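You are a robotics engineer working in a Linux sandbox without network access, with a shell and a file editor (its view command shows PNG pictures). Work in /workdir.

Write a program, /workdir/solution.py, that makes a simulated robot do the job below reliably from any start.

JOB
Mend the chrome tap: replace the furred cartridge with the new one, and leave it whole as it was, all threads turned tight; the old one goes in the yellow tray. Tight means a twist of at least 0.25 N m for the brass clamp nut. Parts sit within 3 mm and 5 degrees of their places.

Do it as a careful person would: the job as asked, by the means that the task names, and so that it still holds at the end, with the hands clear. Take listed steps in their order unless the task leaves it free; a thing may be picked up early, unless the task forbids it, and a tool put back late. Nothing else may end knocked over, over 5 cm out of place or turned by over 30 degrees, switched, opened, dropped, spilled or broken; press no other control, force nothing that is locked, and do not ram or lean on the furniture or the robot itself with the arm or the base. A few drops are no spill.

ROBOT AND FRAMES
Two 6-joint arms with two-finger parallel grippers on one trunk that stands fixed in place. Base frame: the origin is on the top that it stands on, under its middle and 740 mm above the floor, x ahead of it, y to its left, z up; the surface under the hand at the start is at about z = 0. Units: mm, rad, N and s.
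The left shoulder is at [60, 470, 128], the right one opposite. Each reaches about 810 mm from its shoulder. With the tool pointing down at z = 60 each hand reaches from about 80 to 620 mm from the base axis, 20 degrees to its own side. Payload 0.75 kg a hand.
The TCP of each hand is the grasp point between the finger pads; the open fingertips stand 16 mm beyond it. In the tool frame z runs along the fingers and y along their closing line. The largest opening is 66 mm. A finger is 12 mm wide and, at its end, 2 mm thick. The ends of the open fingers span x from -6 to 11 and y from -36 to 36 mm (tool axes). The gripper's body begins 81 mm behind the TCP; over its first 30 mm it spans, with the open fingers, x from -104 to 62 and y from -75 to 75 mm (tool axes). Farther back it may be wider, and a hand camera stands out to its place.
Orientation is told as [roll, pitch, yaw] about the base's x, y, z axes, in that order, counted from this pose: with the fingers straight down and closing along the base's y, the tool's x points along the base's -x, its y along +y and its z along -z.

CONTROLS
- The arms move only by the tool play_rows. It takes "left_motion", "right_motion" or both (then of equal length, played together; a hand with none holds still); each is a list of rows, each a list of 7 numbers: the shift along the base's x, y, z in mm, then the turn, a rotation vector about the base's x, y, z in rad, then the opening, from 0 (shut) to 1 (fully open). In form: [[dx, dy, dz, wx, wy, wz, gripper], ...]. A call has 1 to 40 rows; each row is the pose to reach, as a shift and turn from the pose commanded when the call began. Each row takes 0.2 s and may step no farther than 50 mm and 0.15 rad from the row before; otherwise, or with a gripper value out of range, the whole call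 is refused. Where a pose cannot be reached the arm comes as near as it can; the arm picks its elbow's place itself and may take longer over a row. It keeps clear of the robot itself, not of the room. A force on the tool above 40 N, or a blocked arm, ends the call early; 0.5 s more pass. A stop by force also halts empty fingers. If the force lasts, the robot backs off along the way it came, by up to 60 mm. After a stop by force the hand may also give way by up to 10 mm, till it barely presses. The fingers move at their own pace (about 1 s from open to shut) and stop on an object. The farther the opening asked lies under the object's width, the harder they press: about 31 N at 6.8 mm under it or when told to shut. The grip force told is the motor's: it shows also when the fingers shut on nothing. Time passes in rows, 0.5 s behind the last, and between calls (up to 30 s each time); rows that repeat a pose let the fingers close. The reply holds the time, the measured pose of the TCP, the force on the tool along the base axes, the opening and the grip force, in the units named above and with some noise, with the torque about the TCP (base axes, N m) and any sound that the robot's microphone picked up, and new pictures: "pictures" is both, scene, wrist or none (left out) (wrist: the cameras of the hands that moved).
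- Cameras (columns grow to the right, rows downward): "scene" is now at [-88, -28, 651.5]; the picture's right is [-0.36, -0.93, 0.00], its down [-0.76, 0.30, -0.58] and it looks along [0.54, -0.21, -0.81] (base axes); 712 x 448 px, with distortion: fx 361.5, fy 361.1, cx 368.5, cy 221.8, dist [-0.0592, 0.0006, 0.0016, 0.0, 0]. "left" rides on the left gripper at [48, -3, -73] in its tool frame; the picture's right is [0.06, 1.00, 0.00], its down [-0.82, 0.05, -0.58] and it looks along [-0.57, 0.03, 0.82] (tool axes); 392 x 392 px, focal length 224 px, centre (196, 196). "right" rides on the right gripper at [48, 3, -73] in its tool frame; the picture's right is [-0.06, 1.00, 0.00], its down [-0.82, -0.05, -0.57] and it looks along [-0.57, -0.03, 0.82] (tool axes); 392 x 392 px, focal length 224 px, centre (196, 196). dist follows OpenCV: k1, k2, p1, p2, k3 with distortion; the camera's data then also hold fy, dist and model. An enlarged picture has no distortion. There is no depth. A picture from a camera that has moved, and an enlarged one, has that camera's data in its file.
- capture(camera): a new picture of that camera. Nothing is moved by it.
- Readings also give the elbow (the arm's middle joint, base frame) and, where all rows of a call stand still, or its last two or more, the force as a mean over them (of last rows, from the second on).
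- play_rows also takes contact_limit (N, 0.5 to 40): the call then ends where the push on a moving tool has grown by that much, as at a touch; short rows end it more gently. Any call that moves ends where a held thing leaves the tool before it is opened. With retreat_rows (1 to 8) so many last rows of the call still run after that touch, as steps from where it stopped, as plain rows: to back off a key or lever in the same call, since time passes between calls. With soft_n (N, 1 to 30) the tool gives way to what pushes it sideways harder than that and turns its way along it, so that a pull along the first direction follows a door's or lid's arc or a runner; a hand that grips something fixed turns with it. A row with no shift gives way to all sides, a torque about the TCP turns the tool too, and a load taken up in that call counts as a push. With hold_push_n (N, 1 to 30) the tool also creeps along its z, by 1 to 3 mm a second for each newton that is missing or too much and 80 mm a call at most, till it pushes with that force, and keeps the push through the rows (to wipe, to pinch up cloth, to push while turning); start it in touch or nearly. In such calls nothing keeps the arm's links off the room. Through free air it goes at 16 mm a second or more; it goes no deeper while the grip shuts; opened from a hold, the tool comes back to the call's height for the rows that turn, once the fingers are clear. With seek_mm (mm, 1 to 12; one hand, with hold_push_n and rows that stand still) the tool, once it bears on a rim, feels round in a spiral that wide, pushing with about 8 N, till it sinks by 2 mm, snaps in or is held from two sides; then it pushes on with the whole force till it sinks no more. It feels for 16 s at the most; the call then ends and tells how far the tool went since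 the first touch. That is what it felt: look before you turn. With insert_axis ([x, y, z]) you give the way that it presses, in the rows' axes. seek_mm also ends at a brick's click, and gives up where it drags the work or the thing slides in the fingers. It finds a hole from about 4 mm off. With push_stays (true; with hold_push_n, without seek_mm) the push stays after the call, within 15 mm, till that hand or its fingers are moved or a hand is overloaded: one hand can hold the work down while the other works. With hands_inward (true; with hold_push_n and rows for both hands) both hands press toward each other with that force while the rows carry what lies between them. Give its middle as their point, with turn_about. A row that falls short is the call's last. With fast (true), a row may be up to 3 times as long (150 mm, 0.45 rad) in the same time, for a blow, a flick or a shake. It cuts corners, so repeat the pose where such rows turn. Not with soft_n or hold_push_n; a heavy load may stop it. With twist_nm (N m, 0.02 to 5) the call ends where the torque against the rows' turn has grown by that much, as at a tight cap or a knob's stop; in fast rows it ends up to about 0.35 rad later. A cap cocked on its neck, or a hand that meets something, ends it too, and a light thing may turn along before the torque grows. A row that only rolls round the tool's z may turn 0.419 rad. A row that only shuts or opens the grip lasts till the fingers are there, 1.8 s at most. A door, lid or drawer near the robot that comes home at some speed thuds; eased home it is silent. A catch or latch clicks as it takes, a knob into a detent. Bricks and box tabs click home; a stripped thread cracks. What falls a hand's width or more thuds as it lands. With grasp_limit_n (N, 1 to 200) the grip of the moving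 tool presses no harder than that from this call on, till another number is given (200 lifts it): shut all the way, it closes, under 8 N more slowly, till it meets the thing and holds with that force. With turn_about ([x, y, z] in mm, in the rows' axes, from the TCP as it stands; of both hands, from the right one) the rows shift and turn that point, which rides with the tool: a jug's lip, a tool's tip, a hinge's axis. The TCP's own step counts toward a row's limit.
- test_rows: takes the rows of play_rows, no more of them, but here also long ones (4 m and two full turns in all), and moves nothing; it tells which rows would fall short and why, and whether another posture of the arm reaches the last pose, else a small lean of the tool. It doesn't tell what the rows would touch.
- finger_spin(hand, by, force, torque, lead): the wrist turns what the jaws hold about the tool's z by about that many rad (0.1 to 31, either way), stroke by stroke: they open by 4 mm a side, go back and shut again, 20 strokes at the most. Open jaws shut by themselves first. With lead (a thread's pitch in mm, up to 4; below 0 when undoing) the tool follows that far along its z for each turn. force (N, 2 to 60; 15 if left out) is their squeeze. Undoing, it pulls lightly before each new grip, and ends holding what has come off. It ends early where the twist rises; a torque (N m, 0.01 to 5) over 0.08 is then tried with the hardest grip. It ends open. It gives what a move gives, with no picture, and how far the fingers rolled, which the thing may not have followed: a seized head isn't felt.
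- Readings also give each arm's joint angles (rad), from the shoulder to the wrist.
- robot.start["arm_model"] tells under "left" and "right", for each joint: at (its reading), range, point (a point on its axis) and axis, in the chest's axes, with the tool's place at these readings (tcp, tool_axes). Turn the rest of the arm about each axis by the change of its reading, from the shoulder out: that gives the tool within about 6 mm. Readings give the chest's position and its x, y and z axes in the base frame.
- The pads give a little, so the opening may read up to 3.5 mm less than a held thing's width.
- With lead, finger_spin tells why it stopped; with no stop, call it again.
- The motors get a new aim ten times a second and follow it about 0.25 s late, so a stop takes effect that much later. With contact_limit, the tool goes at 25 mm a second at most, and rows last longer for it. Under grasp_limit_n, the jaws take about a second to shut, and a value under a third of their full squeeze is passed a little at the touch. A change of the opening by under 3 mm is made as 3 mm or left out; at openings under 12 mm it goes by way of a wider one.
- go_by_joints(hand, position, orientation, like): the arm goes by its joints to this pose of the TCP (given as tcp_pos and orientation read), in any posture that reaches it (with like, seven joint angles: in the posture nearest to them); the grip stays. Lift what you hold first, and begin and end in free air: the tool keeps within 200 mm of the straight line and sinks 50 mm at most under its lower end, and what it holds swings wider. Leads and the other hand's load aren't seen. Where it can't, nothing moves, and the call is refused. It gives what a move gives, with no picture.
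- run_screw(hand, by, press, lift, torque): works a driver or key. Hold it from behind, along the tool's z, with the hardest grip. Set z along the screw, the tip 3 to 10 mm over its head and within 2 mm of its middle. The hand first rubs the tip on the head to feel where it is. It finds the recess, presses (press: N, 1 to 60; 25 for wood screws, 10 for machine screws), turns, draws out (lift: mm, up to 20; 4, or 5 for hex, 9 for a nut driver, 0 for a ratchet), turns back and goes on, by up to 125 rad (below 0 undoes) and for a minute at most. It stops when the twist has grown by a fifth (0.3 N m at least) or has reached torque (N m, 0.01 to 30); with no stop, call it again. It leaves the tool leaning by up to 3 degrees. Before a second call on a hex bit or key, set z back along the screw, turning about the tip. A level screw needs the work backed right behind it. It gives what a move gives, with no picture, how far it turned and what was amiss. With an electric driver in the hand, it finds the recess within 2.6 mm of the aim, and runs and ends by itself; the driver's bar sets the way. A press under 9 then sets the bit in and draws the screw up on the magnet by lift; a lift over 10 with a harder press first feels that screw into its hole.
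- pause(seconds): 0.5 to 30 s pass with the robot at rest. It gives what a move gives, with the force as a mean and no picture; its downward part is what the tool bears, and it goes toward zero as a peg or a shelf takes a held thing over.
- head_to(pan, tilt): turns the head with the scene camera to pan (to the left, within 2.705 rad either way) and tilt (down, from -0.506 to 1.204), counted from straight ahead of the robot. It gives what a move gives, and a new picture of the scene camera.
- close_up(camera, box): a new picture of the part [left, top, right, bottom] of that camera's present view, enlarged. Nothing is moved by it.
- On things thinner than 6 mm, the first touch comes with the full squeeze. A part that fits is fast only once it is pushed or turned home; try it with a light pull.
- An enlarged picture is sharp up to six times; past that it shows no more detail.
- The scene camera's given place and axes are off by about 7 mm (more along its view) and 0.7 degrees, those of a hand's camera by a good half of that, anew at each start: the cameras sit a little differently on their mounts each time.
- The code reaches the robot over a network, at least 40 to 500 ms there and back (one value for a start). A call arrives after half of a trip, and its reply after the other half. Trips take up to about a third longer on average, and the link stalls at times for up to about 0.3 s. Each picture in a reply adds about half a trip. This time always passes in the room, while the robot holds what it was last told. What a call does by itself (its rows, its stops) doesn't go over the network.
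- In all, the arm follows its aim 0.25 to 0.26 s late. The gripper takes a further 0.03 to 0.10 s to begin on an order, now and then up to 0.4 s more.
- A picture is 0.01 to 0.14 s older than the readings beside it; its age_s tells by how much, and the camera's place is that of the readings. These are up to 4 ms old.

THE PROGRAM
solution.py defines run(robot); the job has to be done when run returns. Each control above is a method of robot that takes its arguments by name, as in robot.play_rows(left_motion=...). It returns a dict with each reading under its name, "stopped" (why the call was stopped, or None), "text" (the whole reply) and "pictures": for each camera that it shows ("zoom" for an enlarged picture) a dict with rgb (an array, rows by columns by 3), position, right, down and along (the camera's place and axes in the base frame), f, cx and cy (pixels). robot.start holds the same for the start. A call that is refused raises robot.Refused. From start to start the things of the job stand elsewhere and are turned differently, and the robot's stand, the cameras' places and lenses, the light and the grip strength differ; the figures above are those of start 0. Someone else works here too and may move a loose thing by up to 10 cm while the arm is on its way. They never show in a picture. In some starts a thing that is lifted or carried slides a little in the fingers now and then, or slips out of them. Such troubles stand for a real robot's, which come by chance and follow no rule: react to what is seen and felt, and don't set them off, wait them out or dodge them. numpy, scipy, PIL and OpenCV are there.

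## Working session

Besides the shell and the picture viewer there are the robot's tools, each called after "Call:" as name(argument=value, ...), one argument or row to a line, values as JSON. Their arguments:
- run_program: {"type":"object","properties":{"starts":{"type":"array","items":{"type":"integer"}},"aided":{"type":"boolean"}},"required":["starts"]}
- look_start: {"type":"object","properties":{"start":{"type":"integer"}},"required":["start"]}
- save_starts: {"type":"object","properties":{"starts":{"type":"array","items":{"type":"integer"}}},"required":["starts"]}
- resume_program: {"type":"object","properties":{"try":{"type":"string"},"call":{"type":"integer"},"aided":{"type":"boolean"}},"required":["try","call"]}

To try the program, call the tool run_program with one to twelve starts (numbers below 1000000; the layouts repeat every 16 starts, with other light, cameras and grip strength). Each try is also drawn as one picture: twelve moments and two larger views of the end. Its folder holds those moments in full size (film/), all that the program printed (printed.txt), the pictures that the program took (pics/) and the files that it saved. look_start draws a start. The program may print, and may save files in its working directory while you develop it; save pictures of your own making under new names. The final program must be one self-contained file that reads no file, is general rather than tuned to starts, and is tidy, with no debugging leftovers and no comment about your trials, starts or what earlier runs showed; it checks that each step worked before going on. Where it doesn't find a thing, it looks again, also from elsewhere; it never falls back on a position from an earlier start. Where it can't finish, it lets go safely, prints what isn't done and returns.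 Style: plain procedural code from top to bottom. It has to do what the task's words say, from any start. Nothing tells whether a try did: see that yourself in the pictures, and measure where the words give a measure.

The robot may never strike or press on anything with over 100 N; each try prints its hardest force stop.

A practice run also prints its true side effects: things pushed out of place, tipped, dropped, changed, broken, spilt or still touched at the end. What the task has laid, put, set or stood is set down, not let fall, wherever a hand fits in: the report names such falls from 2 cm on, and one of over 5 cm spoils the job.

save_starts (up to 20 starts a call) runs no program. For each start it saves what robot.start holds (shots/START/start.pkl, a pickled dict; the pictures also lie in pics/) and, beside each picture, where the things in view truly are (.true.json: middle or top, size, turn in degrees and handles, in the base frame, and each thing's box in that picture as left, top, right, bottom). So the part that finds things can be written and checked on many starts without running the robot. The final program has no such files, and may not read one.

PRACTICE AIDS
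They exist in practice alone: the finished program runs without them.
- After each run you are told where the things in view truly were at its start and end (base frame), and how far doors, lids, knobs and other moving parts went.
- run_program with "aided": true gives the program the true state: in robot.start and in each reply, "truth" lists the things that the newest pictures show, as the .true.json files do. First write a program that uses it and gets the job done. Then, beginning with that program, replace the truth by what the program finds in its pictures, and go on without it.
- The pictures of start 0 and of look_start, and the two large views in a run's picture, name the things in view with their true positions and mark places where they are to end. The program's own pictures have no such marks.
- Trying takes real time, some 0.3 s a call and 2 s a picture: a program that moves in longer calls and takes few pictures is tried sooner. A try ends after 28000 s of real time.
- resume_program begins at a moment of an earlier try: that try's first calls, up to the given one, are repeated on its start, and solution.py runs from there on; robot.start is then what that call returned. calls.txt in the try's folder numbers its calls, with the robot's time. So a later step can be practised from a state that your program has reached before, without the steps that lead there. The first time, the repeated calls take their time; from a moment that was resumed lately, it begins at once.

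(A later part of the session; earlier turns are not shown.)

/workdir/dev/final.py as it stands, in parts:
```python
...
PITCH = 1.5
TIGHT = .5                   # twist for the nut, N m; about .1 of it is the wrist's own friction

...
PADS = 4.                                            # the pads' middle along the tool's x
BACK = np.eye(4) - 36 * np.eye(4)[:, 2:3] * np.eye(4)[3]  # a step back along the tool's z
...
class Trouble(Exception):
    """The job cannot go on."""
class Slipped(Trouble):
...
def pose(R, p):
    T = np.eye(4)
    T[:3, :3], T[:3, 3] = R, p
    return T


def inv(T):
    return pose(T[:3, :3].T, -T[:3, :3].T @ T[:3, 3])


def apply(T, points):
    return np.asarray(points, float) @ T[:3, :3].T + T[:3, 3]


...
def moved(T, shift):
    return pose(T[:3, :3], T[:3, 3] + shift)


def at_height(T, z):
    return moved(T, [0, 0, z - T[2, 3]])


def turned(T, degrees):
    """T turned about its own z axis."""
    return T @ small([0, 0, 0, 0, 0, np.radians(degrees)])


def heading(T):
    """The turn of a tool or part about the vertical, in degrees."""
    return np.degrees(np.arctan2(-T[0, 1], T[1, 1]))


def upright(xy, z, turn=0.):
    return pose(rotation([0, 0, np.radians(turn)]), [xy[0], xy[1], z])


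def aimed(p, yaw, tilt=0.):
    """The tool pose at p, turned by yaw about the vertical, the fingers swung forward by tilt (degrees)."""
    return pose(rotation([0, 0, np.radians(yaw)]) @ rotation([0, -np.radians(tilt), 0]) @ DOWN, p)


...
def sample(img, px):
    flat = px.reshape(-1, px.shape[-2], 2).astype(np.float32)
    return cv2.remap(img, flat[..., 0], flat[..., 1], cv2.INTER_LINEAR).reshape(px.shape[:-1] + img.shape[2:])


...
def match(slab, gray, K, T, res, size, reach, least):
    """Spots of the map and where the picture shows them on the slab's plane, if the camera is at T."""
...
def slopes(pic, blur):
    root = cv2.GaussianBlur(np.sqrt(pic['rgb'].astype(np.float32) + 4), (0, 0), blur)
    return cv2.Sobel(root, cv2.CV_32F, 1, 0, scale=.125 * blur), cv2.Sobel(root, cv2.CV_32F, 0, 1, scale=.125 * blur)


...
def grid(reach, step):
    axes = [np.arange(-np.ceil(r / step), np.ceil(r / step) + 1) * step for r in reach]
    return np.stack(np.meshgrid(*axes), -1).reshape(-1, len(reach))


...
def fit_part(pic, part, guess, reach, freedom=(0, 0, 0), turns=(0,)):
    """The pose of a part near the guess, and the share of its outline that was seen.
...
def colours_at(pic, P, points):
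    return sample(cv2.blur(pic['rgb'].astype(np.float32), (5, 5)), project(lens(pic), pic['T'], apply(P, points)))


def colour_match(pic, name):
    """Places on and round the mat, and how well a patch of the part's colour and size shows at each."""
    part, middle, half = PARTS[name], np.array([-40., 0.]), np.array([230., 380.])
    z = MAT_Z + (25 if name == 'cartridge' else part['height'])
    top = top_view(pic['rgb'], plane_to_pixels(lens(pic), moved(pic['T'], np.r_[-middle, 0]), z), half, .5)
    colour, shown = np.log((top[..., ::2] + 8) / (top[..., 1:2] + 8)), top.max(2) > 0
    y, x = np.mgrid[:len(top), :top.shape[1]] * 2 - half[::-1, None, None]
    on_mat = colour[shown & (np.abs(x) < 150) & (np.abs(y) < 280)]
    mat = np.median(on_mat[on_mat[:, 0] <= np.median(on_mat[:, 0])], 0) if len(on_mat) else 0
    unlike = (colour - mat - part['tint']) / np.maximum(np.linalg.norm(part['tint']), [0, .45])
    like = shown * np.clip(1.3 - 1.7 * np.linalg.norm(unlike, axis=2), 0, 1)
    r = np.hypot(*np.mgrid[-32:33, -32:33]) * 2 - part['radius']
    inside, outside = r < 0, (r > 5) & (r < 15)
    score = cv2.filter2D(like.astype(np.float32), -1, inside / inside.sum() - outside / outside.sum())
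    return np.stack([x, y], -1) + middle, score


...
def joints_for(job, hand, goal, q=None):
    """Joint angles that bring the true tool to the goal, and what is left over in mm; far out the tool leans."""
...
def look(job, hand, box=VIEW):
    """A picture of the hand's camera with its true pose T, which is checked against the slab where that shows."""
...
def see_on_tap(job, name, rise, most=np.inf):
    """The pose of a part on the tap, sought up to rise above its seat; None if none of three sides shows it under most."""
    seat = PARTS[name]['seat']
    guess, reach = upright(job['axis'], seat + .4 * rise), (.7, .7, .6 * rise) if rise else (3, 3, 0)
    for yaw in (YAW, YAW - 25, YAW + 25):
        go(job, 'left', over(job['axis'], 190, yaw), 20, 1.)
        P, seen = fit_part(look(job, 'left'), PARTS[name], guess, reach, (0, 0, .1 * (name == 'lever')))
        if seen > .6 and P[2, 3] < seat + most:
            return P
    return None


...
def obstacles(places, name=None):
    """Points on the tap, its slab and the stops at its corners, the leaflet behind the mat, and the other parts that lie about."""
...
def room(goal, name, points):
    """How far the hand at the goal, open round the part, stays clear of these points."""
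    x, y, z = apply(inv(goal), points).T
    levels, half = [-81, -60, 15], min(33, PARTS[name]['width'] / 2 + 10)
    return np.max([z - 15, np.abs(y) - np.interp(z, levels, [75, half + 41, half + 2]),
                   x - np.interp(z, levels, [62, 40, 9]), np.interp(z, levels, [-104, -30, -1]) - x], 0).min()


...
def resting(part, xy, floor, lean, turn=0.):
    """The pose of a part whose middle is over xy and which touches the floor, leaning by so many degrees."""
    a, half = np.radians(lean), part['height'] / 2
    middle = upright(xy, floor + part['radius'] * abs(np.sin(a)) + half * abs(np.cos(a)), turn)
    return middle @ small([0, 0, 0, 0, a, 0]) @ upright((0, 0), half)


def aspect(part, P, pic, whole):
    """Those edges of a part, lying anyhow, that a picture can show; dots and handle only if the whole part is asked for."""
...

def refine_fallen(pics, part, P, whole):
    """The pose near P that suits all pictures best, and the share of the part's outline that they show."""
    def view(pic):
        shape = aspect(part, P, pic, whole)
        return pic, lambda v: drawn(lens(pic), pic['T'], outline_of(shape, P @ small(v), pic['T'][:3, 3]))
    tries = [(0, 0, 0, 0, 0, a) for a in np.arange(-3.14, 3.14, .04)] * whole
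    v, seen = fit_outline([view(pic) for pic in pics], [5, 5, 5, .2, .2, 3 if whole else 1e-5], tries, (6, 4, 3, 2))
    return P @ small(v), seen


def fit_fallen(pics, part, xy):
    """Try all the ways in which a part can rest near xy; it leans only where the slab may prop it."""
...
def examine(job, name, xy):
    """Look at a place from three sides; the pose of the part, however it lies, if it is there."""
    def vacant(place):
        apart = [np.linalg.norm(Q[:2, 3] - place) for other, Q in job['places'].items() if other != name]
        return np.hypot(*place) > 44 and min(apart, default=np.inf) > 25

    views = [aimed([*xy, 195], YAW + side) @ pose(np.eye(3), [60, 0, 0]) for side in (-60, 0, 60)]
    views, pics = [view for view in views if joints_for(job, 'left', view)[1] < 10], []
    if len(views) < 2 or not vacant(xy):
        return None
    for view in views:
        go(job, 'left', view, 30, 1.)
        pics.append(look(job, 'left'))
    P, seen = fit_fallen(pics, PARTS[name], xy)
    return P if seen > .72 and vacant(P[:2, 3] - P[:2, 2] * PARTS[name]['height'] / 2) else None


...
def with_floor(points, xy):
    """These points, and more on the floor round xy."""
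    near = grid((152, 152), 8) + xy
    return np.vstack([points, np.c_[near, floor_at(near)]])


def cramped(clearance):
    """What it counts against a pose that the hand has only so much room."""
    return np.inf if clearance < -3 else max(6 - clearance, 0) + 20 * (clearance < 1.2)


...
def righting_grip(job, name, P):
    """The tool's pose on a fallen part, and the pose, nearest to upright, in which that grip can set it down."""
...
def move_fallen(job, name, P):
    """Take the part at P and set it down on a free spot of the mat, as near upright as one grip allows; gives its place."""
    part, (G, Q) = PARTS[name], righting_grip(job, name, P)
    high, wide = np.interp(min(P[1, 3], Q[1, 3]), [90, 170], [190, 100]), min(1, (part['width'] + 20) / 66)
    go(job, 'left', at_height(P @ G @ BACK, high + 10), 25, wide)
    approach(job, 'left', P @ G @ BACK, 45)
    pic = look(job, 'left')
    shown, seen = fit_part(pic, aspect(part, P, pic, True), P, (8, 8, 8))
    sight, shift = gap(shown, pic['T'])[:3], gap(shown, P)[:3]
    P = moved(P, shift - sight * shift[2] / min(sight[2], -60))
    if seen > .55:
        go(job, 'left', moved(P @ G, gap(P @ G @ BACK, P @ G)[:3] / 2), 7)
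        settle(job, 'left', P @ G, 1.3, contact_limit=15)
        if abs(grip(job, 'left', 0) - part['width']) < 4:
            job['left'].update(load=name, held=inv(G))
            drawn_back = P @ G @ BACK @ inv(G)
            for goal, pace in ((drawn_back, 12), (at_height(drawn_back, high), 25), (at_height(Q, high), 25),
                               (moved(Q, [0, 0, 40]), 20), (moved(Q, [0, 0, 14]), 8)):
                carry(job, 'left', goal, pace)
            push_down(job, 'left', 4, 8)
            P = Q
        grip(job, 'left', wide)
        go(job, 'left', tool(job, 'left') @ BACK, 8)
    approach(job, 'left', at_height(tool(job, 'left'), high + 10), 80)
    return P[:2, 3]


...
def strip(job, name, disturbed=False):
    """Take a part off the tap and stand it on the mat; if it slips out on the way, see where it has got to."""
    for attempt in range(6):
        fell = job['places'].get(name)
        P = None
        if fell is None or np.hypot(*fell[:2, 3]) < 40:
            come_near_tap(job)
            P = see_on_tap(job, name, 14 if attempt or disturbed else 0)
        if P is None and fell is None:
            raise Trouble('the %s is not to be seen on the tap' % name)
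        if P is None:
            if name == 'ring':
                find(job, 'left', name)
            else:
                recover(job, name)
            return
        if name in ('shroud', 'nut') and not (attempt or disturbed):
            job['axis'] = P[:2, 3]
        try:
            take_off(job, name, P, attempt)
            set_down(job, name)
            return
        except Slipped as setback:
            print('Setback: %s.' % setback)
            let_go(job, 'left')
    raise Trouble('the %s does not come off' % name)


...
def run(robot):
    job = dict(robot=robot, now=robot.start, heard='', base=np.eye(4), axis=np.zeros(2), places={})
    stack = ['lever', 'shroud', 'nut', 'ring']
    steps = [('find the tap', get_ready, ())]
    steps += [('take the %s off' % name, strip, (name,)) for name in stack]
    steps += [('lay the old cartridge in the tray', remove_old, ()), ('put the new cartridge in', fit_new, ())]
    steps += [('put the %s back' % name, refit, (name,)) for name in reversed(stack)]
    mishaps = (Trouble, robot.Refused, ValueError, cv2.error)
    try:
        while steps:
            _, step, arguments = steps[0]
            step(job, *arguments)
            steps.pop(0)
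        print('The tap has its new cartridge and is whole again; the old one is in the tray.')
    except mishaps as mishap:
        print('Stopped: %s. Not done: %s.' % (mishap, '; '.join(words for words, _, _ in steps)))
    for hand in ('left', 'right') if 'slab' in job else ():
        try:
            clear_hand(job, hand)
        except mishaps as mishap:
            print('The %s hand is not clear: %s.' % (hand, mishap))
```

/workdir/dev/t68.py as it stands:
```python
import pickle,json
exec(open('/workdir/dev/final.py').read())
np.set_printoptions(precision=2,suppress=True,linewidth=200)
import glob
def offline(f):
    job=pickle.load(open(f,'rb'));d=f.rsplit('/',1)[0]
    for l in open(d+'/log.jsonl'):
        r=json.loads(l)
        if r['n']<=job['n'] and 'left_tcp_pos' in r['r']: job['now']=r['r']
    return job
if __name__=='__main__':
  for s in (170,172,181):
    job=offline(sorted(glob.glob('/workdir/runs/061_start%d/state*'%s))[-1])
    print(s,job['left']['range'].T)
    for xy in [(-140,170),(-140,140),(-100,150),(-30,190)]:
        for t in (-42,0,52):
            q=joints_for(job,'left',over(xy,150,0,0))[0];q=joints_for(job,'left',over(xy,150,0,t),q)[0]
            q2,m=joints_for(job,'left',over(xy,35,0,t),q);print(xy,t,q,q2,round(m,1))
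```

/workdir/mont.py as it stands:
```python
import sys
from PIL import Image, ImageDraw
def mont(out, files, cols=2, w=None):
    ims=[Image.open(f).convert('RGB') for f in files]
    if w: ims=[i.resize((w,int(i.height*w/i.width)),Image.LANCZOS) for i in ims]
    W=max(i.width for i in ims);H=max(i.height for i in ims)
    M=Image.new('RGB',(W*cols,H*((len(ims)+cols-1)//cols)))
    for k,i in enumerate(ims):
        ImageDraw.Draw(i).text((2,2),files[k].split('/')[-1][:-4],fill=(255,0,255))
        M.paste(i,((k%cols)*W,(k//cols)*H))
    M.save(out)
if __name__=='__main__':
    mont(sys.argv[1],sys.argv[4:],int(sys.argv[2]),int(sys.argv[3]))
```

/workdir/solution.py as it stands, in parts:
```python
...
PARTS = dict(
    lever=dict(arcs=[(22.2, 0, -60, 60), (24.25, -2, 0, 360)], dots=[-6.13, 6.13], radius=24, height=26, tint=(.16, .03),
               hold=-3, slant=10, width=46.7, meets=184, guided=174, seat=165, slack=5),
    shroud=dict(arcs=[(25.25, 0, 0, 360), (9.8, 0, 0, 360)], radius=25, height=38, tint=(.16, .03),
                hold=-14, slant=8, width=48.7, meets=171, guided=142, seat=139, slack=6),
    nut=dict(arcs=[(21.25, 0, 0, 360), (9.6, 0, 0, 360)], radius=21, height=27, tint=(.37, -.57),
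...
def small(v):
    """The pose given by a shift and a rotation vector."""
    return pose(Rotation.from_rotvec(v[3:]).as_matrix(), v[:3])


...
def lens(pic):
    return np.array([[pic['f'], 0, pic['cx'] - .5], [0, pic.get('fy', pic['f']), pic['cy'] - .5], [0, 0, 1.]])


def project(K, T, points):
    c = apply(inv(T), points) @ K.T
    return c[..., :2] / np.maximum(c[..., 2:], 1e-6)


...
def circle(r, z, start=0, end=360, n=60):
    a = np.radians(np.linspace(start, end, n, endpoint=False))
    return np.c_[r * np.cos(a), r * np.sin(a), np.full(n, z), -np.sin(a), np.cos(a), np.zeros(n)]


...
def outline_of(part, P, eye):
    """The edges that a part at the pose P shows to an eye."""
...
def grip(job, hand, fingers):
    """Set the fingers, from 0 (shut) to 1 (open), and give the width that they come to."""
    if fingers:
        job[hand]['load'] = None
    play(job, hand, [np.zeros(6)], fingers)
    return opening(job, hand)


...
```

```bash
cd /workdir; python3 mont.py /tmp/m.png 3 420 runs/064_start191/p579_zoom.png runs/064_start191/p582_zoom.png runs/064_start191/p585_zoom.png runs/064_start191/p589_zoom.png runs/064_start191/p592_zoom.png runs/064_start196/p553_zoom.png; sed -n '/^547/,/^580/p' runs/064_start196/dev.txt | cut -c1-170; cat dev/fd.py; ls runs/064_start196 | grep p55
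```

```text
547 !! heard: thud
547 DROP shroud 0.67
547 !! SLIPPED deliberate drop of the shroud
548 == strip shroud
552   fit shroud (0.7, 0.7, 8.4) [  1.7  -1.3 136.5] lean [-0.  0.] yaw -0 seen 0.65 | T  [354, 92, 48] y-86 t0
563 grip shroud p [  4.8  -3.5 122.6] o [ -0.   -7.7 -34.8] F [2.0, -2.0, 0.0] Tz 0.07 w 40.2 q6 0.30
563 !! SLIPPED the fingers missed the shroud
571   fit shroud (0.7, 0.7, 8.4) [  1.3  -0.9 138.3] lean [-0.  0.] yaw -0 seen 0.70 | T  [354, 92, 48] y-86 t0
578 grip shroud p [  3.9  -2.9 127. ] o [ -0.1  -8.2 -34.9] F [-1.4, 2.4, 0.7] Tz -0.02 w 40.2 q6 0.30
578 !! SLIPPED the fingers missed the shroud
586   fit shroud (0.7, 0.7, 8.4) [ -0.8   0.3 138.4] lean [-0.  0.] yaw -0 seen 0.68 | T  [354, 92, 48] y-86 t0
596 grip shroud p [  3.1  -2.3 125. ] o [  0.1  -7.9 -34.7] F [-7.7, 12.6, 0.2] Tz 0.02 w 40.2 q6 0.30
596 !! SLIPPED the fingers missed the shroud
604   fit shroud (0.7, 0.7, 8.4) [  1.4  -1.  137.4] lean [ 0. -0.] yaw 0 seen 0.64 | T  [354, 92, 48] y-86 t0
612 grip shroud p [  4.8  -3.4 120.2] o [  0.2  -7.5 -35.2] F [-0.3, 2.0, 1.8] Tz -0.04 w 40.2 q6 0.29
612 !! SLIPPED the fingers missed the shroud
621   fit shroud (0.7, 0.7, 8.4) [  1.8  -1.2 136.7] lean [0. 0.] yaw 0 seen 0.61 | T  [354, 92, 48] y-86 t0
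631 grip shroud p [  5.7  -4.  121.3] o [ -0.1  -8.  -35. ] F [8.6, -13.4, 5.7] Tz 0.05 w 40.2 q6 0.29
631 !! SLIPPED the fingers missed the shroud
639   fit shroud (0.7, 0.7, 8.4) [  1.6  -1.  137.4] lean [-0. -0.] yaw 0 seen 0.68 | T  [354, 92, 48] y-86 t0
647 grip shroud p [  5.   -3.3 127.1] o [ -0.2  -8.2 -35. ] F [-0.9, 0.3, 0.3] Tz 0.02 w 40.2 q6 0.29
647 !! SLIPPED the fingers missed the shroud
651 !! TROUBLE the shroud does not come off
651 == clear_hand left
654 == clear_hand right
import pickle,glob,sys,time
exec(open('/workdir/dev/final.py').read())
np.set_printoptions(precision=1,suppress=True,linewidth=200)
D=[]
for f in sorted(glob.glob('/workdir/runs/061_*/drops.pkl')):
    o=pickle.load(open(f,'rb'))
    for d in o['drops']: D.append(dict(d,id=f.split('start')[1][:3],bare=o['bare'],tap=o['tap']))
for d in D:
    if d['id']=='171' and d['name']=='lever': d['xy']=np.array([-45.,125.])
def crop(pic,mid3,size=140,out=196,pts=None):
    mid=project(lens(pic),pic['T'],mid3);k=out/size
    im=cv2.resize(cv2.getRectSubPix(pic['rgb'][:,:,::-1].copy(),(size,size),tuple(map(float,mid))),(out,out),interpolation=cv2.INTER_CUBIC)
    for q in ([] if pts is None else pts): cv2.circle(im,tuple(np.round((q-mid+size/2)*k).astype(int).tolist()),0,(0,255,0),-1)
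    return im
def grid_out(ims,cols,out='/workdir/chk.png'):
    while len(ims)%cols: ims.append(0*ims[0])
    cv2.imwrite(out,np.vstack([np.hstack(ims[i:i+cols]) for i in range(0,len(ims),cols)]))
p552_zoom.pngTraceback (most recent call last):
  File "/workdir/mont.py", line 13, in <module>
    mont(sys.argv[1],sys.argv[4:],int(sys.argv[2]),int(sys.argv[3]))
    ~~~~^^^^^^^^^^^^^^^^^^^^^^^^^^^^^^^^^^^^^^^^^^^^^^^^^^^^^^^^^^^^
  File "/workdir/mont.py", line 4, in mont
    ims=[Image.open(f).convert('RGB') for f in files]
         ~~~~~~~~~~^^^
    fp = builtins.open(filename, "rb")
FileNotFoundError: [Errno 2] No such file or directory: 'runs/064_start196/p553_zoom.png'
```

```bash
cd /workdir; python3 mont.py /tmp/m.png 3 420 runs/064_start191/p579_zoom.png runs/064_start191/p582_zoom.png runs/064_start191/p585_zoom.png runs/064_start191/p589_zoom.png runs/064_start191/p592_zoom.png runs/064_start196/p552_zoom.png
```

```text
(no output)
```

View /tmp/m.png

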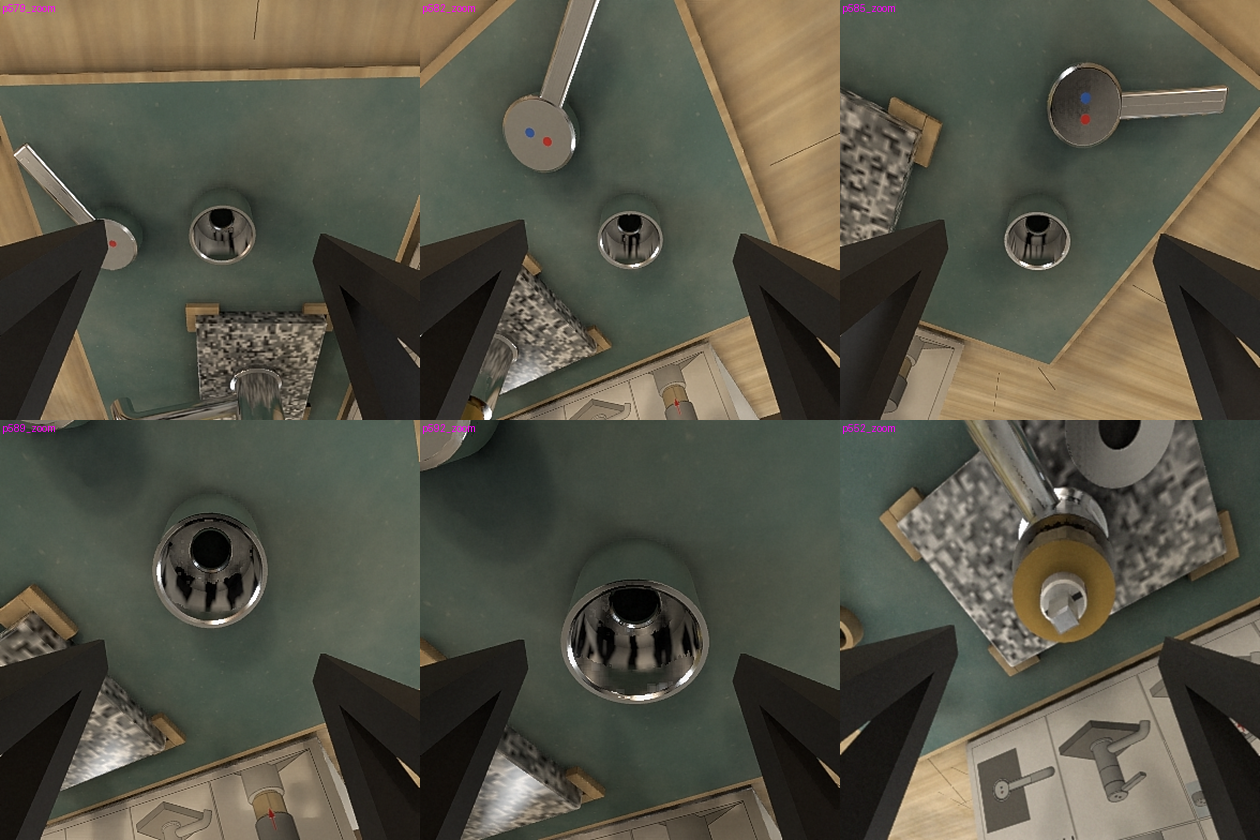

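```bash
cd /workdir/dev
cat > t71.py <<'E'
exec(open('t68.py').read().split("if __name__")[0])
def pics_of(d,ns):
    out={}
    for l in open(d+'/log.jsonl'):
        r=json.loads(l)
        if r['n'] in ns:
            c=list(r['r']['pics'])[0];p=dict(r['r']['pics'][c]);p['rgb']=cv2.imread('%s/p%03d_%s.png'%(d,r['n'],c))[:,:,::-1].copy()
            h=r['kw']['camera'];p['T']=np.array(r['x'][h])@np.array(r['x'][h+'_mount']);out[r['n']]=p
    return [out[n] for n in ns]
def flip(part,P): return P@small([0,0,-part['height'],0,np.pi,0])
if __name__=='__main__':
    pics=pics_of('../runs/064_start191',[579,582,585]);part=PARTS['shroud']
    P,s=fit_fallen(pics,part,np.array([-48.,196]));print(P[:3,3],P[:3,2],s)
    for Q in (resting(part,[-40,196],9,0),resting(part,[-40,196],9,180),flip(part,P)):
        R,s=refine_fallen(pics,part,Q,False);print(R[:3,3],R[:3,2],s)
        ims=[]
        for pic in pics:
            im=cv2.resize(pic['rgb'][:,:,::-1],None,fx=3,fy=3,interpolation=cv2.INTER_CUBIC)
            px=project(lens(pic),pic['T'],outline_of(aspect(part,R,pic,False),R,pic['T'][:3,3])[:,:3]);m=px.mean(0)
            for q in px: cv2.circle(im,tuple(np.round(q*3+1).astype(int).tolist()),1,(0,255,0),-1)
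            ims.append(cv2.getRectSubPix(im,(330,330),tuple(map(float,m*3))))
        rows=globals().setdefault('ROWS',[]);rows.append(np.hstack(ims))
    cv2.imwrite('/tmp/m.png',np.vstack(ROWS))
E
python3 t71.py; grep -n "fit shroud (0.7\|fit shroud (3, 3" ../runs/06[34]*/dev.txt ../runs/055*/dev.txt | awk '{for(i=1;i<=NF;i++) if($i=="seen") print $(i+1)}' | sort | uniq -c | tr '\n' ' '
```

```text
[-39.59 197.18  10.17] [-0.04  0.02 -1.  ] 0.8452883263009845
[-38.26 196.11  47.68] [ 0.06 -0.09  0.99] 0.7865168539325843
[-39.48 197.1    9.96] [-0.03  0.02 -1.  ] 0.8424753867791842
[-38.24 196.18  47.78] [ 0.07 -0.09  0.99] 0.7846441947565543
      1 0.61       1 0.64       1 0.65       4 0.68       1 0.69       5 0.70       4 0.71       6 0.72       4 0.73       5 0.74       1 0.75       3 0.76       4 0.77       6 0.78       6 0.79       3 0.80       1 0.81       4 0.82       2 0.83       2 0.84       3 0.85       2 0.86       1 0.87 
```

```bash
cd /workdir/dev; cat > t72.py <<'E'
exec(open('t71.py').read().split("if __name__=='__main__':\n    pics")[0])
import re
def rough(pics,part,P):
    pts=np.vstack([circle(r,0,n=40)[:,:3] for r in (14,part['radius']-4)])
    out=[]
    for pic in pics:
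        if apply(inv(P),pic['T'][:3,3])[2]>60:
            gx,gy=slopes(pic,1.2);px=project(lens(pic),pic['T'],apply(P,pts))[None]
            g=4*np.hypot(np.linalg.norm(sample(gx,px),axis=-1),np.linalg.norm(sample(gy,px),axis=-1));out.append(g.ravel())
    return np.percentile(np.concatenate(out),[25,50,75]) if out else None
for d in sorted(glob.glob('../runs/06[234]*')):
    name=None
    for l in open(d+'/dev.txt'):
        m=re.match(r'\d+ == recover (\w+)',l)
        if m: name=m.group(1)
        m=re.match(r'(\d+)\s+fallen .*?-> \[(.*?)\] lean (\d+) x \[(.*?)\] z \[(.*?)\] seen ([\d.]+) \| T(.*)',l)
        if m and name and float(m.group(6))>.6 and int(m.group(3))<60:
            n=int(m.group(1));p=np.array(m.group(2).split(),float)
            try: pics=pics_of(d,[n-6,n-3,n])
            except Exception as e: continue
            z=np.array(m.group(5).split(),float);z/=np.linalg.norm(z);x=np.cross([0,1,0],z);x/=np.linalg.norm(x)
            P=pose(np.c_[x,np.cross(z,x),z],p)
            print(d[-12:],n,name,p,m.group(3),m.group(6),m.group(7),rough(pics,PARTS[name],P))
E
python3 t72.py
```

```text
062_start170 162 lever [-142.3  190.1   35.1] 6 0.86   [270, 253, 22] y138 t0 [0.11 0.17 0.37]
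062_start170 178 lever [-174.2  145.4   34.7] 4 0.84   [240, 207, 22] y135 t0 [0.12 0.24 0.72]
063_start182 149 lever [-127.2  181.8   34. ] 3 0.86   [238, 198, 22] y-44 t0 [0.12 0.35 1.18]
063_start182 216 shroud [-32.4 189.4  46. ] 3 0.92   [356, 229, 28] y65 t0 [0.1  0.15 0.21]
063_start183 256 lever [-137.3  183.3   34.3] 3 0.82   [273, 197, 22] y41 t0 [0.22 0.35 0.8 ]
063_start183 508 nut [-26.1 190.   36. ] 0 0.98   [361, 230, 23] y95 t0 [0.23 0.32 0.43]
063_start183 958 lever [-132.7  187.9   34.3] 5 0.82   [271, 257, 22] y153 t0 [0.17 0.29 0.53]
063_start184 96 lever [-34.7 109.3  49.2] 21 0.83   [348, 175, 26] y-170 t21 [0.15 0.46 0.93]
063_start184 124 lever [-136.6  184.6   34.7] 5 0.86   [276, 247, 22] y136 t0 [0.09 0.14 0.33]
063_start186 89 lever [-23.5 116.1  45.4] 26 0.77   [354, 182, 24] y-163 t20 [0.14 0.49 1.  ]
063_start186 121 lever [-132.   186.9   34.6] 7 0.84   [225, 217, 22] y-74 t0 [0.11 0.18 0.48]
063_start186 228 nut [-44.9  72.2  56. ] 1 0.94   [343, 113, 43] y-76 t0 [0.13 0.21 0.29]
063_start186 259 nut [-29.6 191.8  35.7] 1 0.99   [358, 233, 23] y-23 t0 [0.16 0.22 0.3 ]
063_start186 638 lever [-49.8 121.4  43.8] 34 0.81   [309, 156, 24] y-97 t32 [0.16 0.43 0.92]
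063_start186 666 lever [-52.4 122.   42.6] 30 0.82   [306, 157, 23] y-95 t29 [0.11 0.43 0.94]
063_start186 697 lever [-132.3  186.1   34.5] 7 0.86   [224, 219, 22] y-76 t0 [0.1  0.16 0.41]
063_start187 118 lever [-131.9  184.5   34.1] 4 0.83   [274, 194, 22] y30 t0 [0.09 0.15 0.57]
063_start188 89 lever [-54.5 127.2  38.5] 11 0.86   [203, 165, 22] y-91 t12 [0.2  0.4  1.25]
063_start188 117 lever [-136.2  187.6   34.1] 2 0.83   [175, 203, 22] y45 t0 [0.14 0.25 1.18]
063_start188 228 nut [-47.1 134.1  36. ] 1 0.95   [241, 175, 23] y-108 t0 [0.19 0.26 0.33]
063_start188 686 lever [-143.1  193.9   34.9] 7 0.85   [172, 253, 22] y127 t0 [0.16 0.25 0.49]
063_start189 86 lever [-48.6 157.8  34.8] 4 0.85   [324, 226, 22] y-150 t0 [0.12 0.19 0.39]
063_start189 160 shroud [-134.  139.   47.] 1 0.93   [256, 178, 28] y167 t0 [0.1  0.13 0.2 ]
064_start190 144 lever [-118.6  177.    34.5] 2 0.80   [245, 196, 22] y-54 t0 [0.08 0.17 1.19]
064_start190 209 shroud [-52.3 258.4  47.4] 3 0.92   [337, 296, 28] y127 t0 [0.08 0.13 0.2 ]
064_start190 511 nut [-57.5 160.4  36.6] 1 1.00   [331, 200, 23] y-110 t0 [0.14 0.22 0.3 ]
064_start190 713 lever [-43.1 137.3  34.2] 2 0.88   [312, 175, 22] y-87 t0 [0.09 0.2  0.88]
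064_start191 103 lever [-30.9  41.9  54.6] 3 0.76   [326, 79, 42] y-84 t0 [0.2  0.51 1.23]
064_start191 135 lever [-131.8  186.    34.9] 4 0.84   [240, 251, 22] y-146 t0 [0.1  0.16 0.43]
064_start191 465 nut [-52.2 147.3  36.6] 0 0.99   [337, 187, 23] y-116 t0 [0.14 0.21 0.3 ]
064_start191 585 shroud [-38.2 195.9  47. ] 8 0.83   [350, 236, 28] y94 t180 [1.26 2.44 5.18]
064_start192 197 lever [-151.1  179.    34.1] 1 0.83   [164, 198, 22] y52 t0 [0.21 0.33 0.76]
064_start192 555 nut [ -7.6 175.2  35.7] 0 0.99   [281, 216, 23] y-122 t0 [0.22 0.31 0.42]
064_start192 759 lever [-54.3 160.6  33.7] 3 0.80   [201, 197, 22] y-81 t0 [0.2  0.36 0.86]
064_start193 144 lever [-143.4  189.4   35. ] 5 0.86   [270, 250, 22] y134 t0 [0.16 0.22 0.32]
064_start193 469 nut [-54.3 151.8  35.9] 0 0.98   [334, 192, 23] y-109 t0 [0.19 0.25 0.34]
064_start193 727 lever [-120.9  177.4   34.8] 3 0.82   [241, 198, 22] y-56 t0 [0.17 0.32 0.76]
064_start194 142 lever [-123.4  179.    35.4] 1 0.85   [241, 195, 22] y-48 t0 [0.11 0.27 0.63]
064_start194 306 nut [-80.4 256.6  36.3] 1 1.00   [307, 297, 23] y1 t0 [0.16 0.25 0.36]
064_start194 723 lever [-17.1  84.9  54.9] 1 0.83   [338, 123, 42] y-84 t0 [0.12 0.28 0.93]
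064_start194 754 lever [-135.5  185.3   35.3] 2 0.83   [230, 249, 22] y-135 t0 [0.11 0.22 0.62]
064_start195 152 lever [-147.2  193.5   35.1] 6 0.87   [273, 248, 22] y118 t0 [0.1  0.18 0.37]
064_start196 85 lever [ -2.9 185.5  34. ] 2 0.81   [399, 255, 22] y156 t0 [0.13 0.22 0.78]
064_start196 424 nut [-149.5  132.8   36.6] 0 0.99   [240, 173, 23] y75 t0 [0.16 0.23 0.34]
064_start197 107 lever [-31.1  44.2  54.3] 3 0.76   [225, 39, 42] y-98 t0 [0.26 0.74 1.35]
```

```bash
cd /workdir/dev; cat > t73.py <<'E'
exec(open('t71.py').read().split("if __name__=='__main__':\n    pics")[0])
job=offline('../runs/064_start197/state_107.pkl');name='lever';P=job['places'][name];print(P)
height, others = PARTS[name]['height'], obstacles({})
here=with_floor(obstacles(job['places'], name), P[:2, 3])
res=[]
for angle, depth in product(range(-60, 61, 4), (7, height / 2, height - 6)):
    G = aimed([0, 0, -depth], 0, angle) @ pose(np.eye(3), [-PADS, 0, -7])
    for spin in range(0,360,15):
        T=turned(P,spin)@G
        if T[2,2]<-.68:
            way_in = [T] + [moved(T @ BACK, [0, 0, z]) for z in (0, 40, 80)]
            r=[room(g,name,here) for g in way_in]
            if min(r)>-5: res.append((round(min(r),1),angle,depth,spin,round(heading(T)),np.round(r,1),[round(joints_for(job,'left',g)[1],1) for g in (T,at_height(T@BACK,160))]))
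for r in sorted(res,key=lambda r:-r[0])[:25]: print(*r)
E
python3 t73.py
cat > t74.py <<'E'
exec(open('t71.py').read().split("if __name__=='__main__':\n    pics")[0])
import re
def tint(pic,P,pts):
    c=np.median(colours_at(pic,P,pts),0);return np.log((c[::2]+8)/(c[1]+8))
out={}
for d in sorted(glob.glob('../runs/06[34]*')+glob.glob('../runs/05[567]*')):
    try: L=[(int(m.group(1)),m.group(2),np.array(m.group(3).split(),float),float(m.group(4))) for m in (re.match(r'(\d+)\s+fit (\w+) \((?:0.7, 0.7|3, 3).*?\) \[(.*?)\].*?seen ([\d.]+)',l) for l in open(d+'/dev.txt')) if m]
    except FileNotFoundError: continue
    try: pics=pics_of(d,[l[0] for l in L])
    except Exception as e: print(d,e);continue
    for (n,name,p,s),pic in zip(L,pics):
        if s>.6:
            t=tint(pic,upright(p,p[2]),circle(14,0)[:,:3]);g=tint(pic,upright((0,0),29),grid((55,80,0),10))
            out.setdefault(name+('*' if d.endswith('196') and n>550 else ''),[]).append(np.r_[t,t-g])
for k,v in out.items(): print(k,len(v),np.min(v,0),np.median(v,0),np.max(v,0))
E
python3 t74.py
```

```text
[[  0.99   0.13   0.02 -31.07]
 [ -0.13   0.99  -0.05  44.17]
 [ -0.02   0.04   1.    54.25]
 [  0.     0.     0.     1.  ]]
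-3.3 -48 20 75 67 [-3.3 14.6 19.3 15.8] [np.float64(0.0), np.float64(0.0)]
-3.4 -44 20 75 67 [-3.4 14.6 18.2 14.5] [np.float64(0.0), np.float64(0.0)]
-3.5 -40 20 75 67 [-3.5 13.6 17.2 13.2] [np.float64(0.0), np.float64(0.0)]
-3.8 -36 20 75 67 [-3.8 12.6 16.2 12.1] [np.float64(0.0), np.float64(0.0)]
-4.1 -32 7 135 127 [-4.1 10.6 15.3 31.7] [np.float64(31.8), np.float64(24.8)]
-4.3 -36 7 135 127 [-4.3  9.3 16.5 32. ] [np.float64(39.0), np.float64(28.0)]
-4.3 48 13.0 255 -113 [-4.3 17.  16.2 19.8] [np.float64(0.0), np.float64(0.0)]
-4.6 -48 13.0 75 67 [-4.6 17.  16.2 19.8] [np.float64(0.0), np.float64(0.0)]
-4.7 -32 20 75 67 [-4.7 11.8 15.1 11.1] [np.float64(0.0), np.float64(0.0)]
-4.9 -44 13.0 75 67 [-4.9 15.8 15.2 18.5] [np.float64(0.0), np.float64(0.0)]
-4.9 36 7 315 -53 [-4.9  9.3 16.5 32. ] [np.float64(0.0), np.float64(0.0)]
lever 67 [-0.07 -0.2  -0.04 -0.05] [ 0.04 -0.09 -0.01  0.  ] [0.11 0.01 0.02 0.04]
shroud 64 [-0.05 -0.19 -0.03 -0.04] [ 0.04 -0.1   0.   -0.01] [ 0.11 -0.    0.03  0.01]
nut 47 [ 0.13 -0.76  0.12 -0.63] [ 0.23 -0.67  0.15 -0.53] [ 0.3  -0.56  0.21 -0.44]
ring 49 [ 0.77 -0.44  0.74 -0.25] [ 0.91 -0.27  0.82 -0.18] [ 1.06 -0.15  0.93 -0.11]
shroud* 6 [ 0.23 -0.65  0.14 -0.54] [ 0.23 -0.64  0.16 -0.53] [ 0.23 -0.64  0.17 -0.51]
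```

```bash
cd /workdir/dev; python3 - <<'E'
s=open('final.py').read()
def rep(a,b):
    global s
    assert s.count(a)==1,(s.count(a),a)
    s=s.replace(a,b)
rep('''TIGHT = .5 ''','''STACK = ['lever', 'shroud', 'nut', 'ring']  # what sits over the cartridge, from the top down
TIGHT = .5 ''')
rep('''def colour_match(pic, name):''','''def colour_fits(pic, name, P):
    """Whether the top face at P is as near to this part's colour as to that of any other in the stack."""
    rgb = np.median(colours_at(pic, P, circle(14, 0)[:, :3]), 0) + 8
    unlike = [np.linalg.norm(np.log(rgb[::2] / rgb[1]) - PARTS[other]['tint']) for other in STACK]
    return unlike[STACK.index(name)] == min(unlike)


def colour_match(pic, name):''')
rep('''        P, seen = fit_part(look(job, 'left'), PARTS[name], guess, reach, (0, 0, .1 * (name == 'lever')))
        if seen > .6 and P[2, 3] < seat + most:''','''        pic = look(job, 'left')
        P, seen = fit_part(pic, PARTS[name], guess, reach, (0, 0, .1 * (name == 'lever')))
        if seen > .6 and P[2, 3] < seat + most and colour_fits(pic, name, P):''')
rep('''def refine_fallen(pics, part, P, whole):''','''def mottled(pic, part, P):
    """Whether the face that should be the part's plain top shows a pattern, as its mirroring inside does, or the slab."""
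    face = np.vstack([circle(r, 0)[:, :3] for r in (14, part['radius'] - 4)])
    px = project(lens(pic), pic['T'], apply(P, face))
    return P[2, 2] > .8 and np.median(np.linalg.norm(np.hstack([sample(s, px) for s in slopes(pic, 1.2)]), axis=1)) > .3


def refine_fallen(pics, part, P, whole):''')
rep('''    return P @ small(v), seen


def fit_fallen''','''    return P @ small(v), seen - .2 * np.median([mottled(pic, part, P @ small(v)) for pic in pics])


def fit_fallen''')
rep('''    def vacant(place):
        apart = [np.linalg.norm(Q[:2, 3] - place) for other, Q in job['places'].items() if other != name]
        return np.hypot(*place) > 44 and min(apart, default=np.inf) > 25

    views''','''    views''')
rep('''    if len(views) < 2 or not vacant(xy):''','''    if len(views) < 2 or np.hypot(*xy) < 44:''')
rep('''    return P if seen > .72 and vacant(P[:2, 3] - P[:2, 2] * PARTS[name]['height'] / 2) else None''',
'''    middle = P[:2, 3] - P[:2, 2] * PARTS[name]['height'] / 2
    taken = any(np.linalg.norm(Q[:2, 3] - middle) < 25 for other, Q in job['places'].items() if other != name)
    return P if seen > (.86 if taken else .72) and np.hypot(*middle) > 44 else None''')
rep('''np.inf if clearance < -3 else''','''np.inf if clearance < -5 else''')
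rep('''        if P is None and fell is None:
            raise Trouble('the %s is not to be seen on the tap' % name)''','''        if P is None and not (attempt or disturbed):
            raise Trouble('the %s is not to be seen on the tap' % name)''')
rep('''    stack = ['lever', 'shroud', 'nut', 'ring']
''','')
s=s.replace('for name in stack]','for name in STACK]').replace('reversed(stack)','reversed(STACK)')
open('final.py','w').write(s)
E
python3 lint.py; cat > t75.py <<'E'
exec(open('t71.py').read().split("if __name__=='__main__':\n    pics")[0])
for d,ns,name,xy in [('064_start191',[579,582,585],'shroud',(-48,196)),('064_start191',[579,582,585],'shroud',(-40,190)),('064_start191',[579,582,585],'shroud',(-130,180)),('064_start197',[101,104,107],'lever',(-35,58)),('064_start195',[249,252,255],'nut',(-36,222)),('064_start195',[249,252,255],'nut',(40,265)),('064_start195',[249,252,255],'nut',(-100,200))]:
    pics=pics_of('../runs/'+d,ns);P,s=fit_fallen(pics,PARTS[name],np.array(xy,float));print(d,name,P[:3,3],P[:3,2],round(s,2))
job=offline('../runs/064_start197/state_107.pkl');P=job['places']['lever'];G,Q=righting_grip(job,'lever',P);print(heading(P@G),(P@G)[:3,2])
E
python3 t75.py
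```

```text
unused []
1710 lines, longest [(126, 29), (127, 584), (129, 642), (129, 796), (131, 964), (133, 1246)]
064_start191 shroud [-39.59 197.18  10.17] [-0.04  0.02 -1.  ] 0.85
064_start191 shroud [-39.57 197.13  10.14] [-0.03  0.02 -1.  ] 0.85
064_start191 shroud [-134.3   179.46   -3.34] [-0.03 -0.09 -1.  ] 0.68
064_start197 lever [-30.77  43.95  53.33] [ 0.02 -0.04  1.  ] 0.76
064_start195 nut [ -5.49 230.12   9.84] [-0.03  0.01 -1.  ] 0.89
064_start195 nut [ -5.47 230.16   9.77] [-0.03  0.01 -1.  ] 0.89
064_start195 nut [-108.36  215.14   20.59] [-0.4   0.87 -0.28] 0.57
67.46613984490071 [-0.25 -0.53 -0.81]
```

```bash
cd /workdir/dev; awk 'length>122{print FILENAME":"FNR": "length": "$0}' final.py | cut -c10-170
```

```text
29: 126: #       the camera, a flank (radius, bottom, top), a box (half length, half width, height), a pair a line and its mirror image
68: 123: AWAY = dict(left=np.array([-30., 40., 30.]), right=np.array([-25., -40., 20.]))  # the slope on which a hand leaves the tap
214: 123:     """The slab's middle and turn in the base frame, told from the teal mat that it stands on; None if that is not seen."""
233: 124:     """H shifted, turned and scaled till the slab's side edges and far edge lie where they belong, and what is left over."""
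251: 125:             gaps.append(across[i + 5] - .125 - .25 * np.clip((profile[i - 5:i + 5] - low) / (high - low + 1e-6), 0, 1).sum())
373: 125:         fixed += [line(a * mirror, b * mirror, max(8, int(np.linalg.norm(b - a) / 3))) for mirror in ([1, 1, 1], [1, -1, 1])]
406: 123:         scores = [np.mean([np.minimum(edge_strength(slope, *draw(t)), 1).mean() for slope, draw in coarse]) for t in tries]
457: 125:     v, seen = fit_outline([(pic, lambda v: drawn(K, pic['T'], outline_of(part, placed(v), eye)))], spread, reaches=(4, 3, 2))
533: 124:                 home=pose(Rotation.from_matrix(np.array(model['tool_axes']).T).as_matrix(), np.array(model['tcp']) + chest),
584: 127:         misses = [gap(bent_tool(job, arm, view['q'], u * spread) @ camera(u * spread), view['T']) / max(1, view['sigma'] / .15)
612: 123:     return -GIVE * (at_wrist.T @ job['now'][hand + '_contact_force'] / 1000 + J[3:].T @ job['now'][hand + '_wrist_torque'])
627: 125:     reply = act(job, 'play_rows', **{hand + '_motion': [[float(x) for x in row] + [arm['grip']] for row in rows]}, **options)
642: 129:     n = max(1, int(np.ceil(max(np.linalg.norm(change[:3]) / min(pace, 30), np.linalg.norm(change[3:]) / min(.095, pace / 180)))))
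703: 123:     """Go straight up or down to the goal in small steps, righting the course at each; false if something is in the way."""
718: 123:     play(job, hand, [np.zeros(6)] * rows, hold_push_n=force, insert_axis=(down / np.linalg.norm(down)).tolist(), **options)
796: 129:     tries = [(x, y, z, 0, 0, 0) for x in np.arange(-12, 12.1, .75) for y in np.arange(-12, 12.1, .75) for z in range(-12, 13, 3)]
884: 123:     """The pose of a part on the tap, sought up to rise above its seat; None if none of three sides shows it under most."""
964: 131:     """Points on the tap, its slab and the stops at its corners, the leaflet behind the mat, and the other parts that lie about."""
1155: 124:     """Those edges of a part, lying anyhow, that a picture can show; dots and handle only if the whole part is asked for."""
1246: 133:     """For a part gripped at this angle to its axis: the best pose to let go of it so that it stands, lies, or stands on its head."""
1263: 125:                key=lambda xy: min(np.linalg.norm(others[:, :2] - xy, axis=1).min(), 80) - np.linalg.norm(xy - CLEARING) / 12)
1270: 124:                 ways.append((first + second + abs(2 * depth - height) / 40, upright((0, 0), 0, spin) @ G, turned(Q, -spin)))
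1278: 124:     """Take the part at P and set it down on a free spot of the mat, as near upright as one grip allows; gives its place."""
1596: 125:     """See that the part is ready to be pressed home, and turn the lever into line with the spout while it is still loose."""
```

```bash
cd /workdir/dev; awk 'length>120 && length<=122{print FNR": "length": "$0}' final.py | cut -c1-170; cp final.py old/final_v59a.py
```

```text
28: 122: #   arcs, flanks, dots, boxes, pairs: its edges; an arc is (radius, height, from, to), in degrees from the side that faces
36: 121:     lever=dict(arcs=[(22.2, 0, -60, 60), (24.25, -2, 0, 360)], dots=[-6.13, 6.13], radius=24, height=26, tint=(.16, .03),
50: 121:               pairs=[((1.3, 4.6, 0), (1.3, 8.1, 0)), ((-1.3, 4.6, 0), (-1.3, 8.1, 0)), ((-1.3, 8.1, 0), (1.3, 8.1, 0))]),
160: 121:     return pose(Rotation.from_matrix(np.array([pic['right'], pic['down'], pic['along']]).T).as_matrix(), pic['position'])
311: 122:         fit = least_squares(lambda v: np.r_[(project(K, T @ small(v), points) - px).ravel() * mm, v * prior], np.zeros(6),
319: 121:     return dict(T=T, K=K, spots=spots[good], px=px[good], mm=mm, sigma=np.degrees(np.sqrt(np.trace(covariance[3:, 3:]))))
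731: 122:     """Roll the open left hand till its last joint reads angle; a wobble on the way shows where that joint's axis lies."""
1125: 121:         if creep(job, 'left', carrying(job, 'left', moved(P, [0, 0, 2])), 5) or part_at(job, 'left')[2, 3] < P[2, 3] + 8:
1167: 122:     """Whether the face that should be the part's plain top shows a pattern, as its mirroring inside does, or the slab."""
1186: 122:     shifts = np.vstack([grid((36, 36, 0), 3.5) + [0, 0, floor] for floor in np.unique(floor_at(xy + grid((50, 50), 50)))])
1348: 121:     """Turn the nut up its thread and lift it off; one that only rests on the thread's start lifts, but does not turn."""
1565: 121:     """Run the nut down its thread, then turn it on in small steps till it resists with well over the twist asked for."""
1609: 122:     """Take a push back the way it came till the left hand rises, so that the fingertips do not drag what they pressed."""
```

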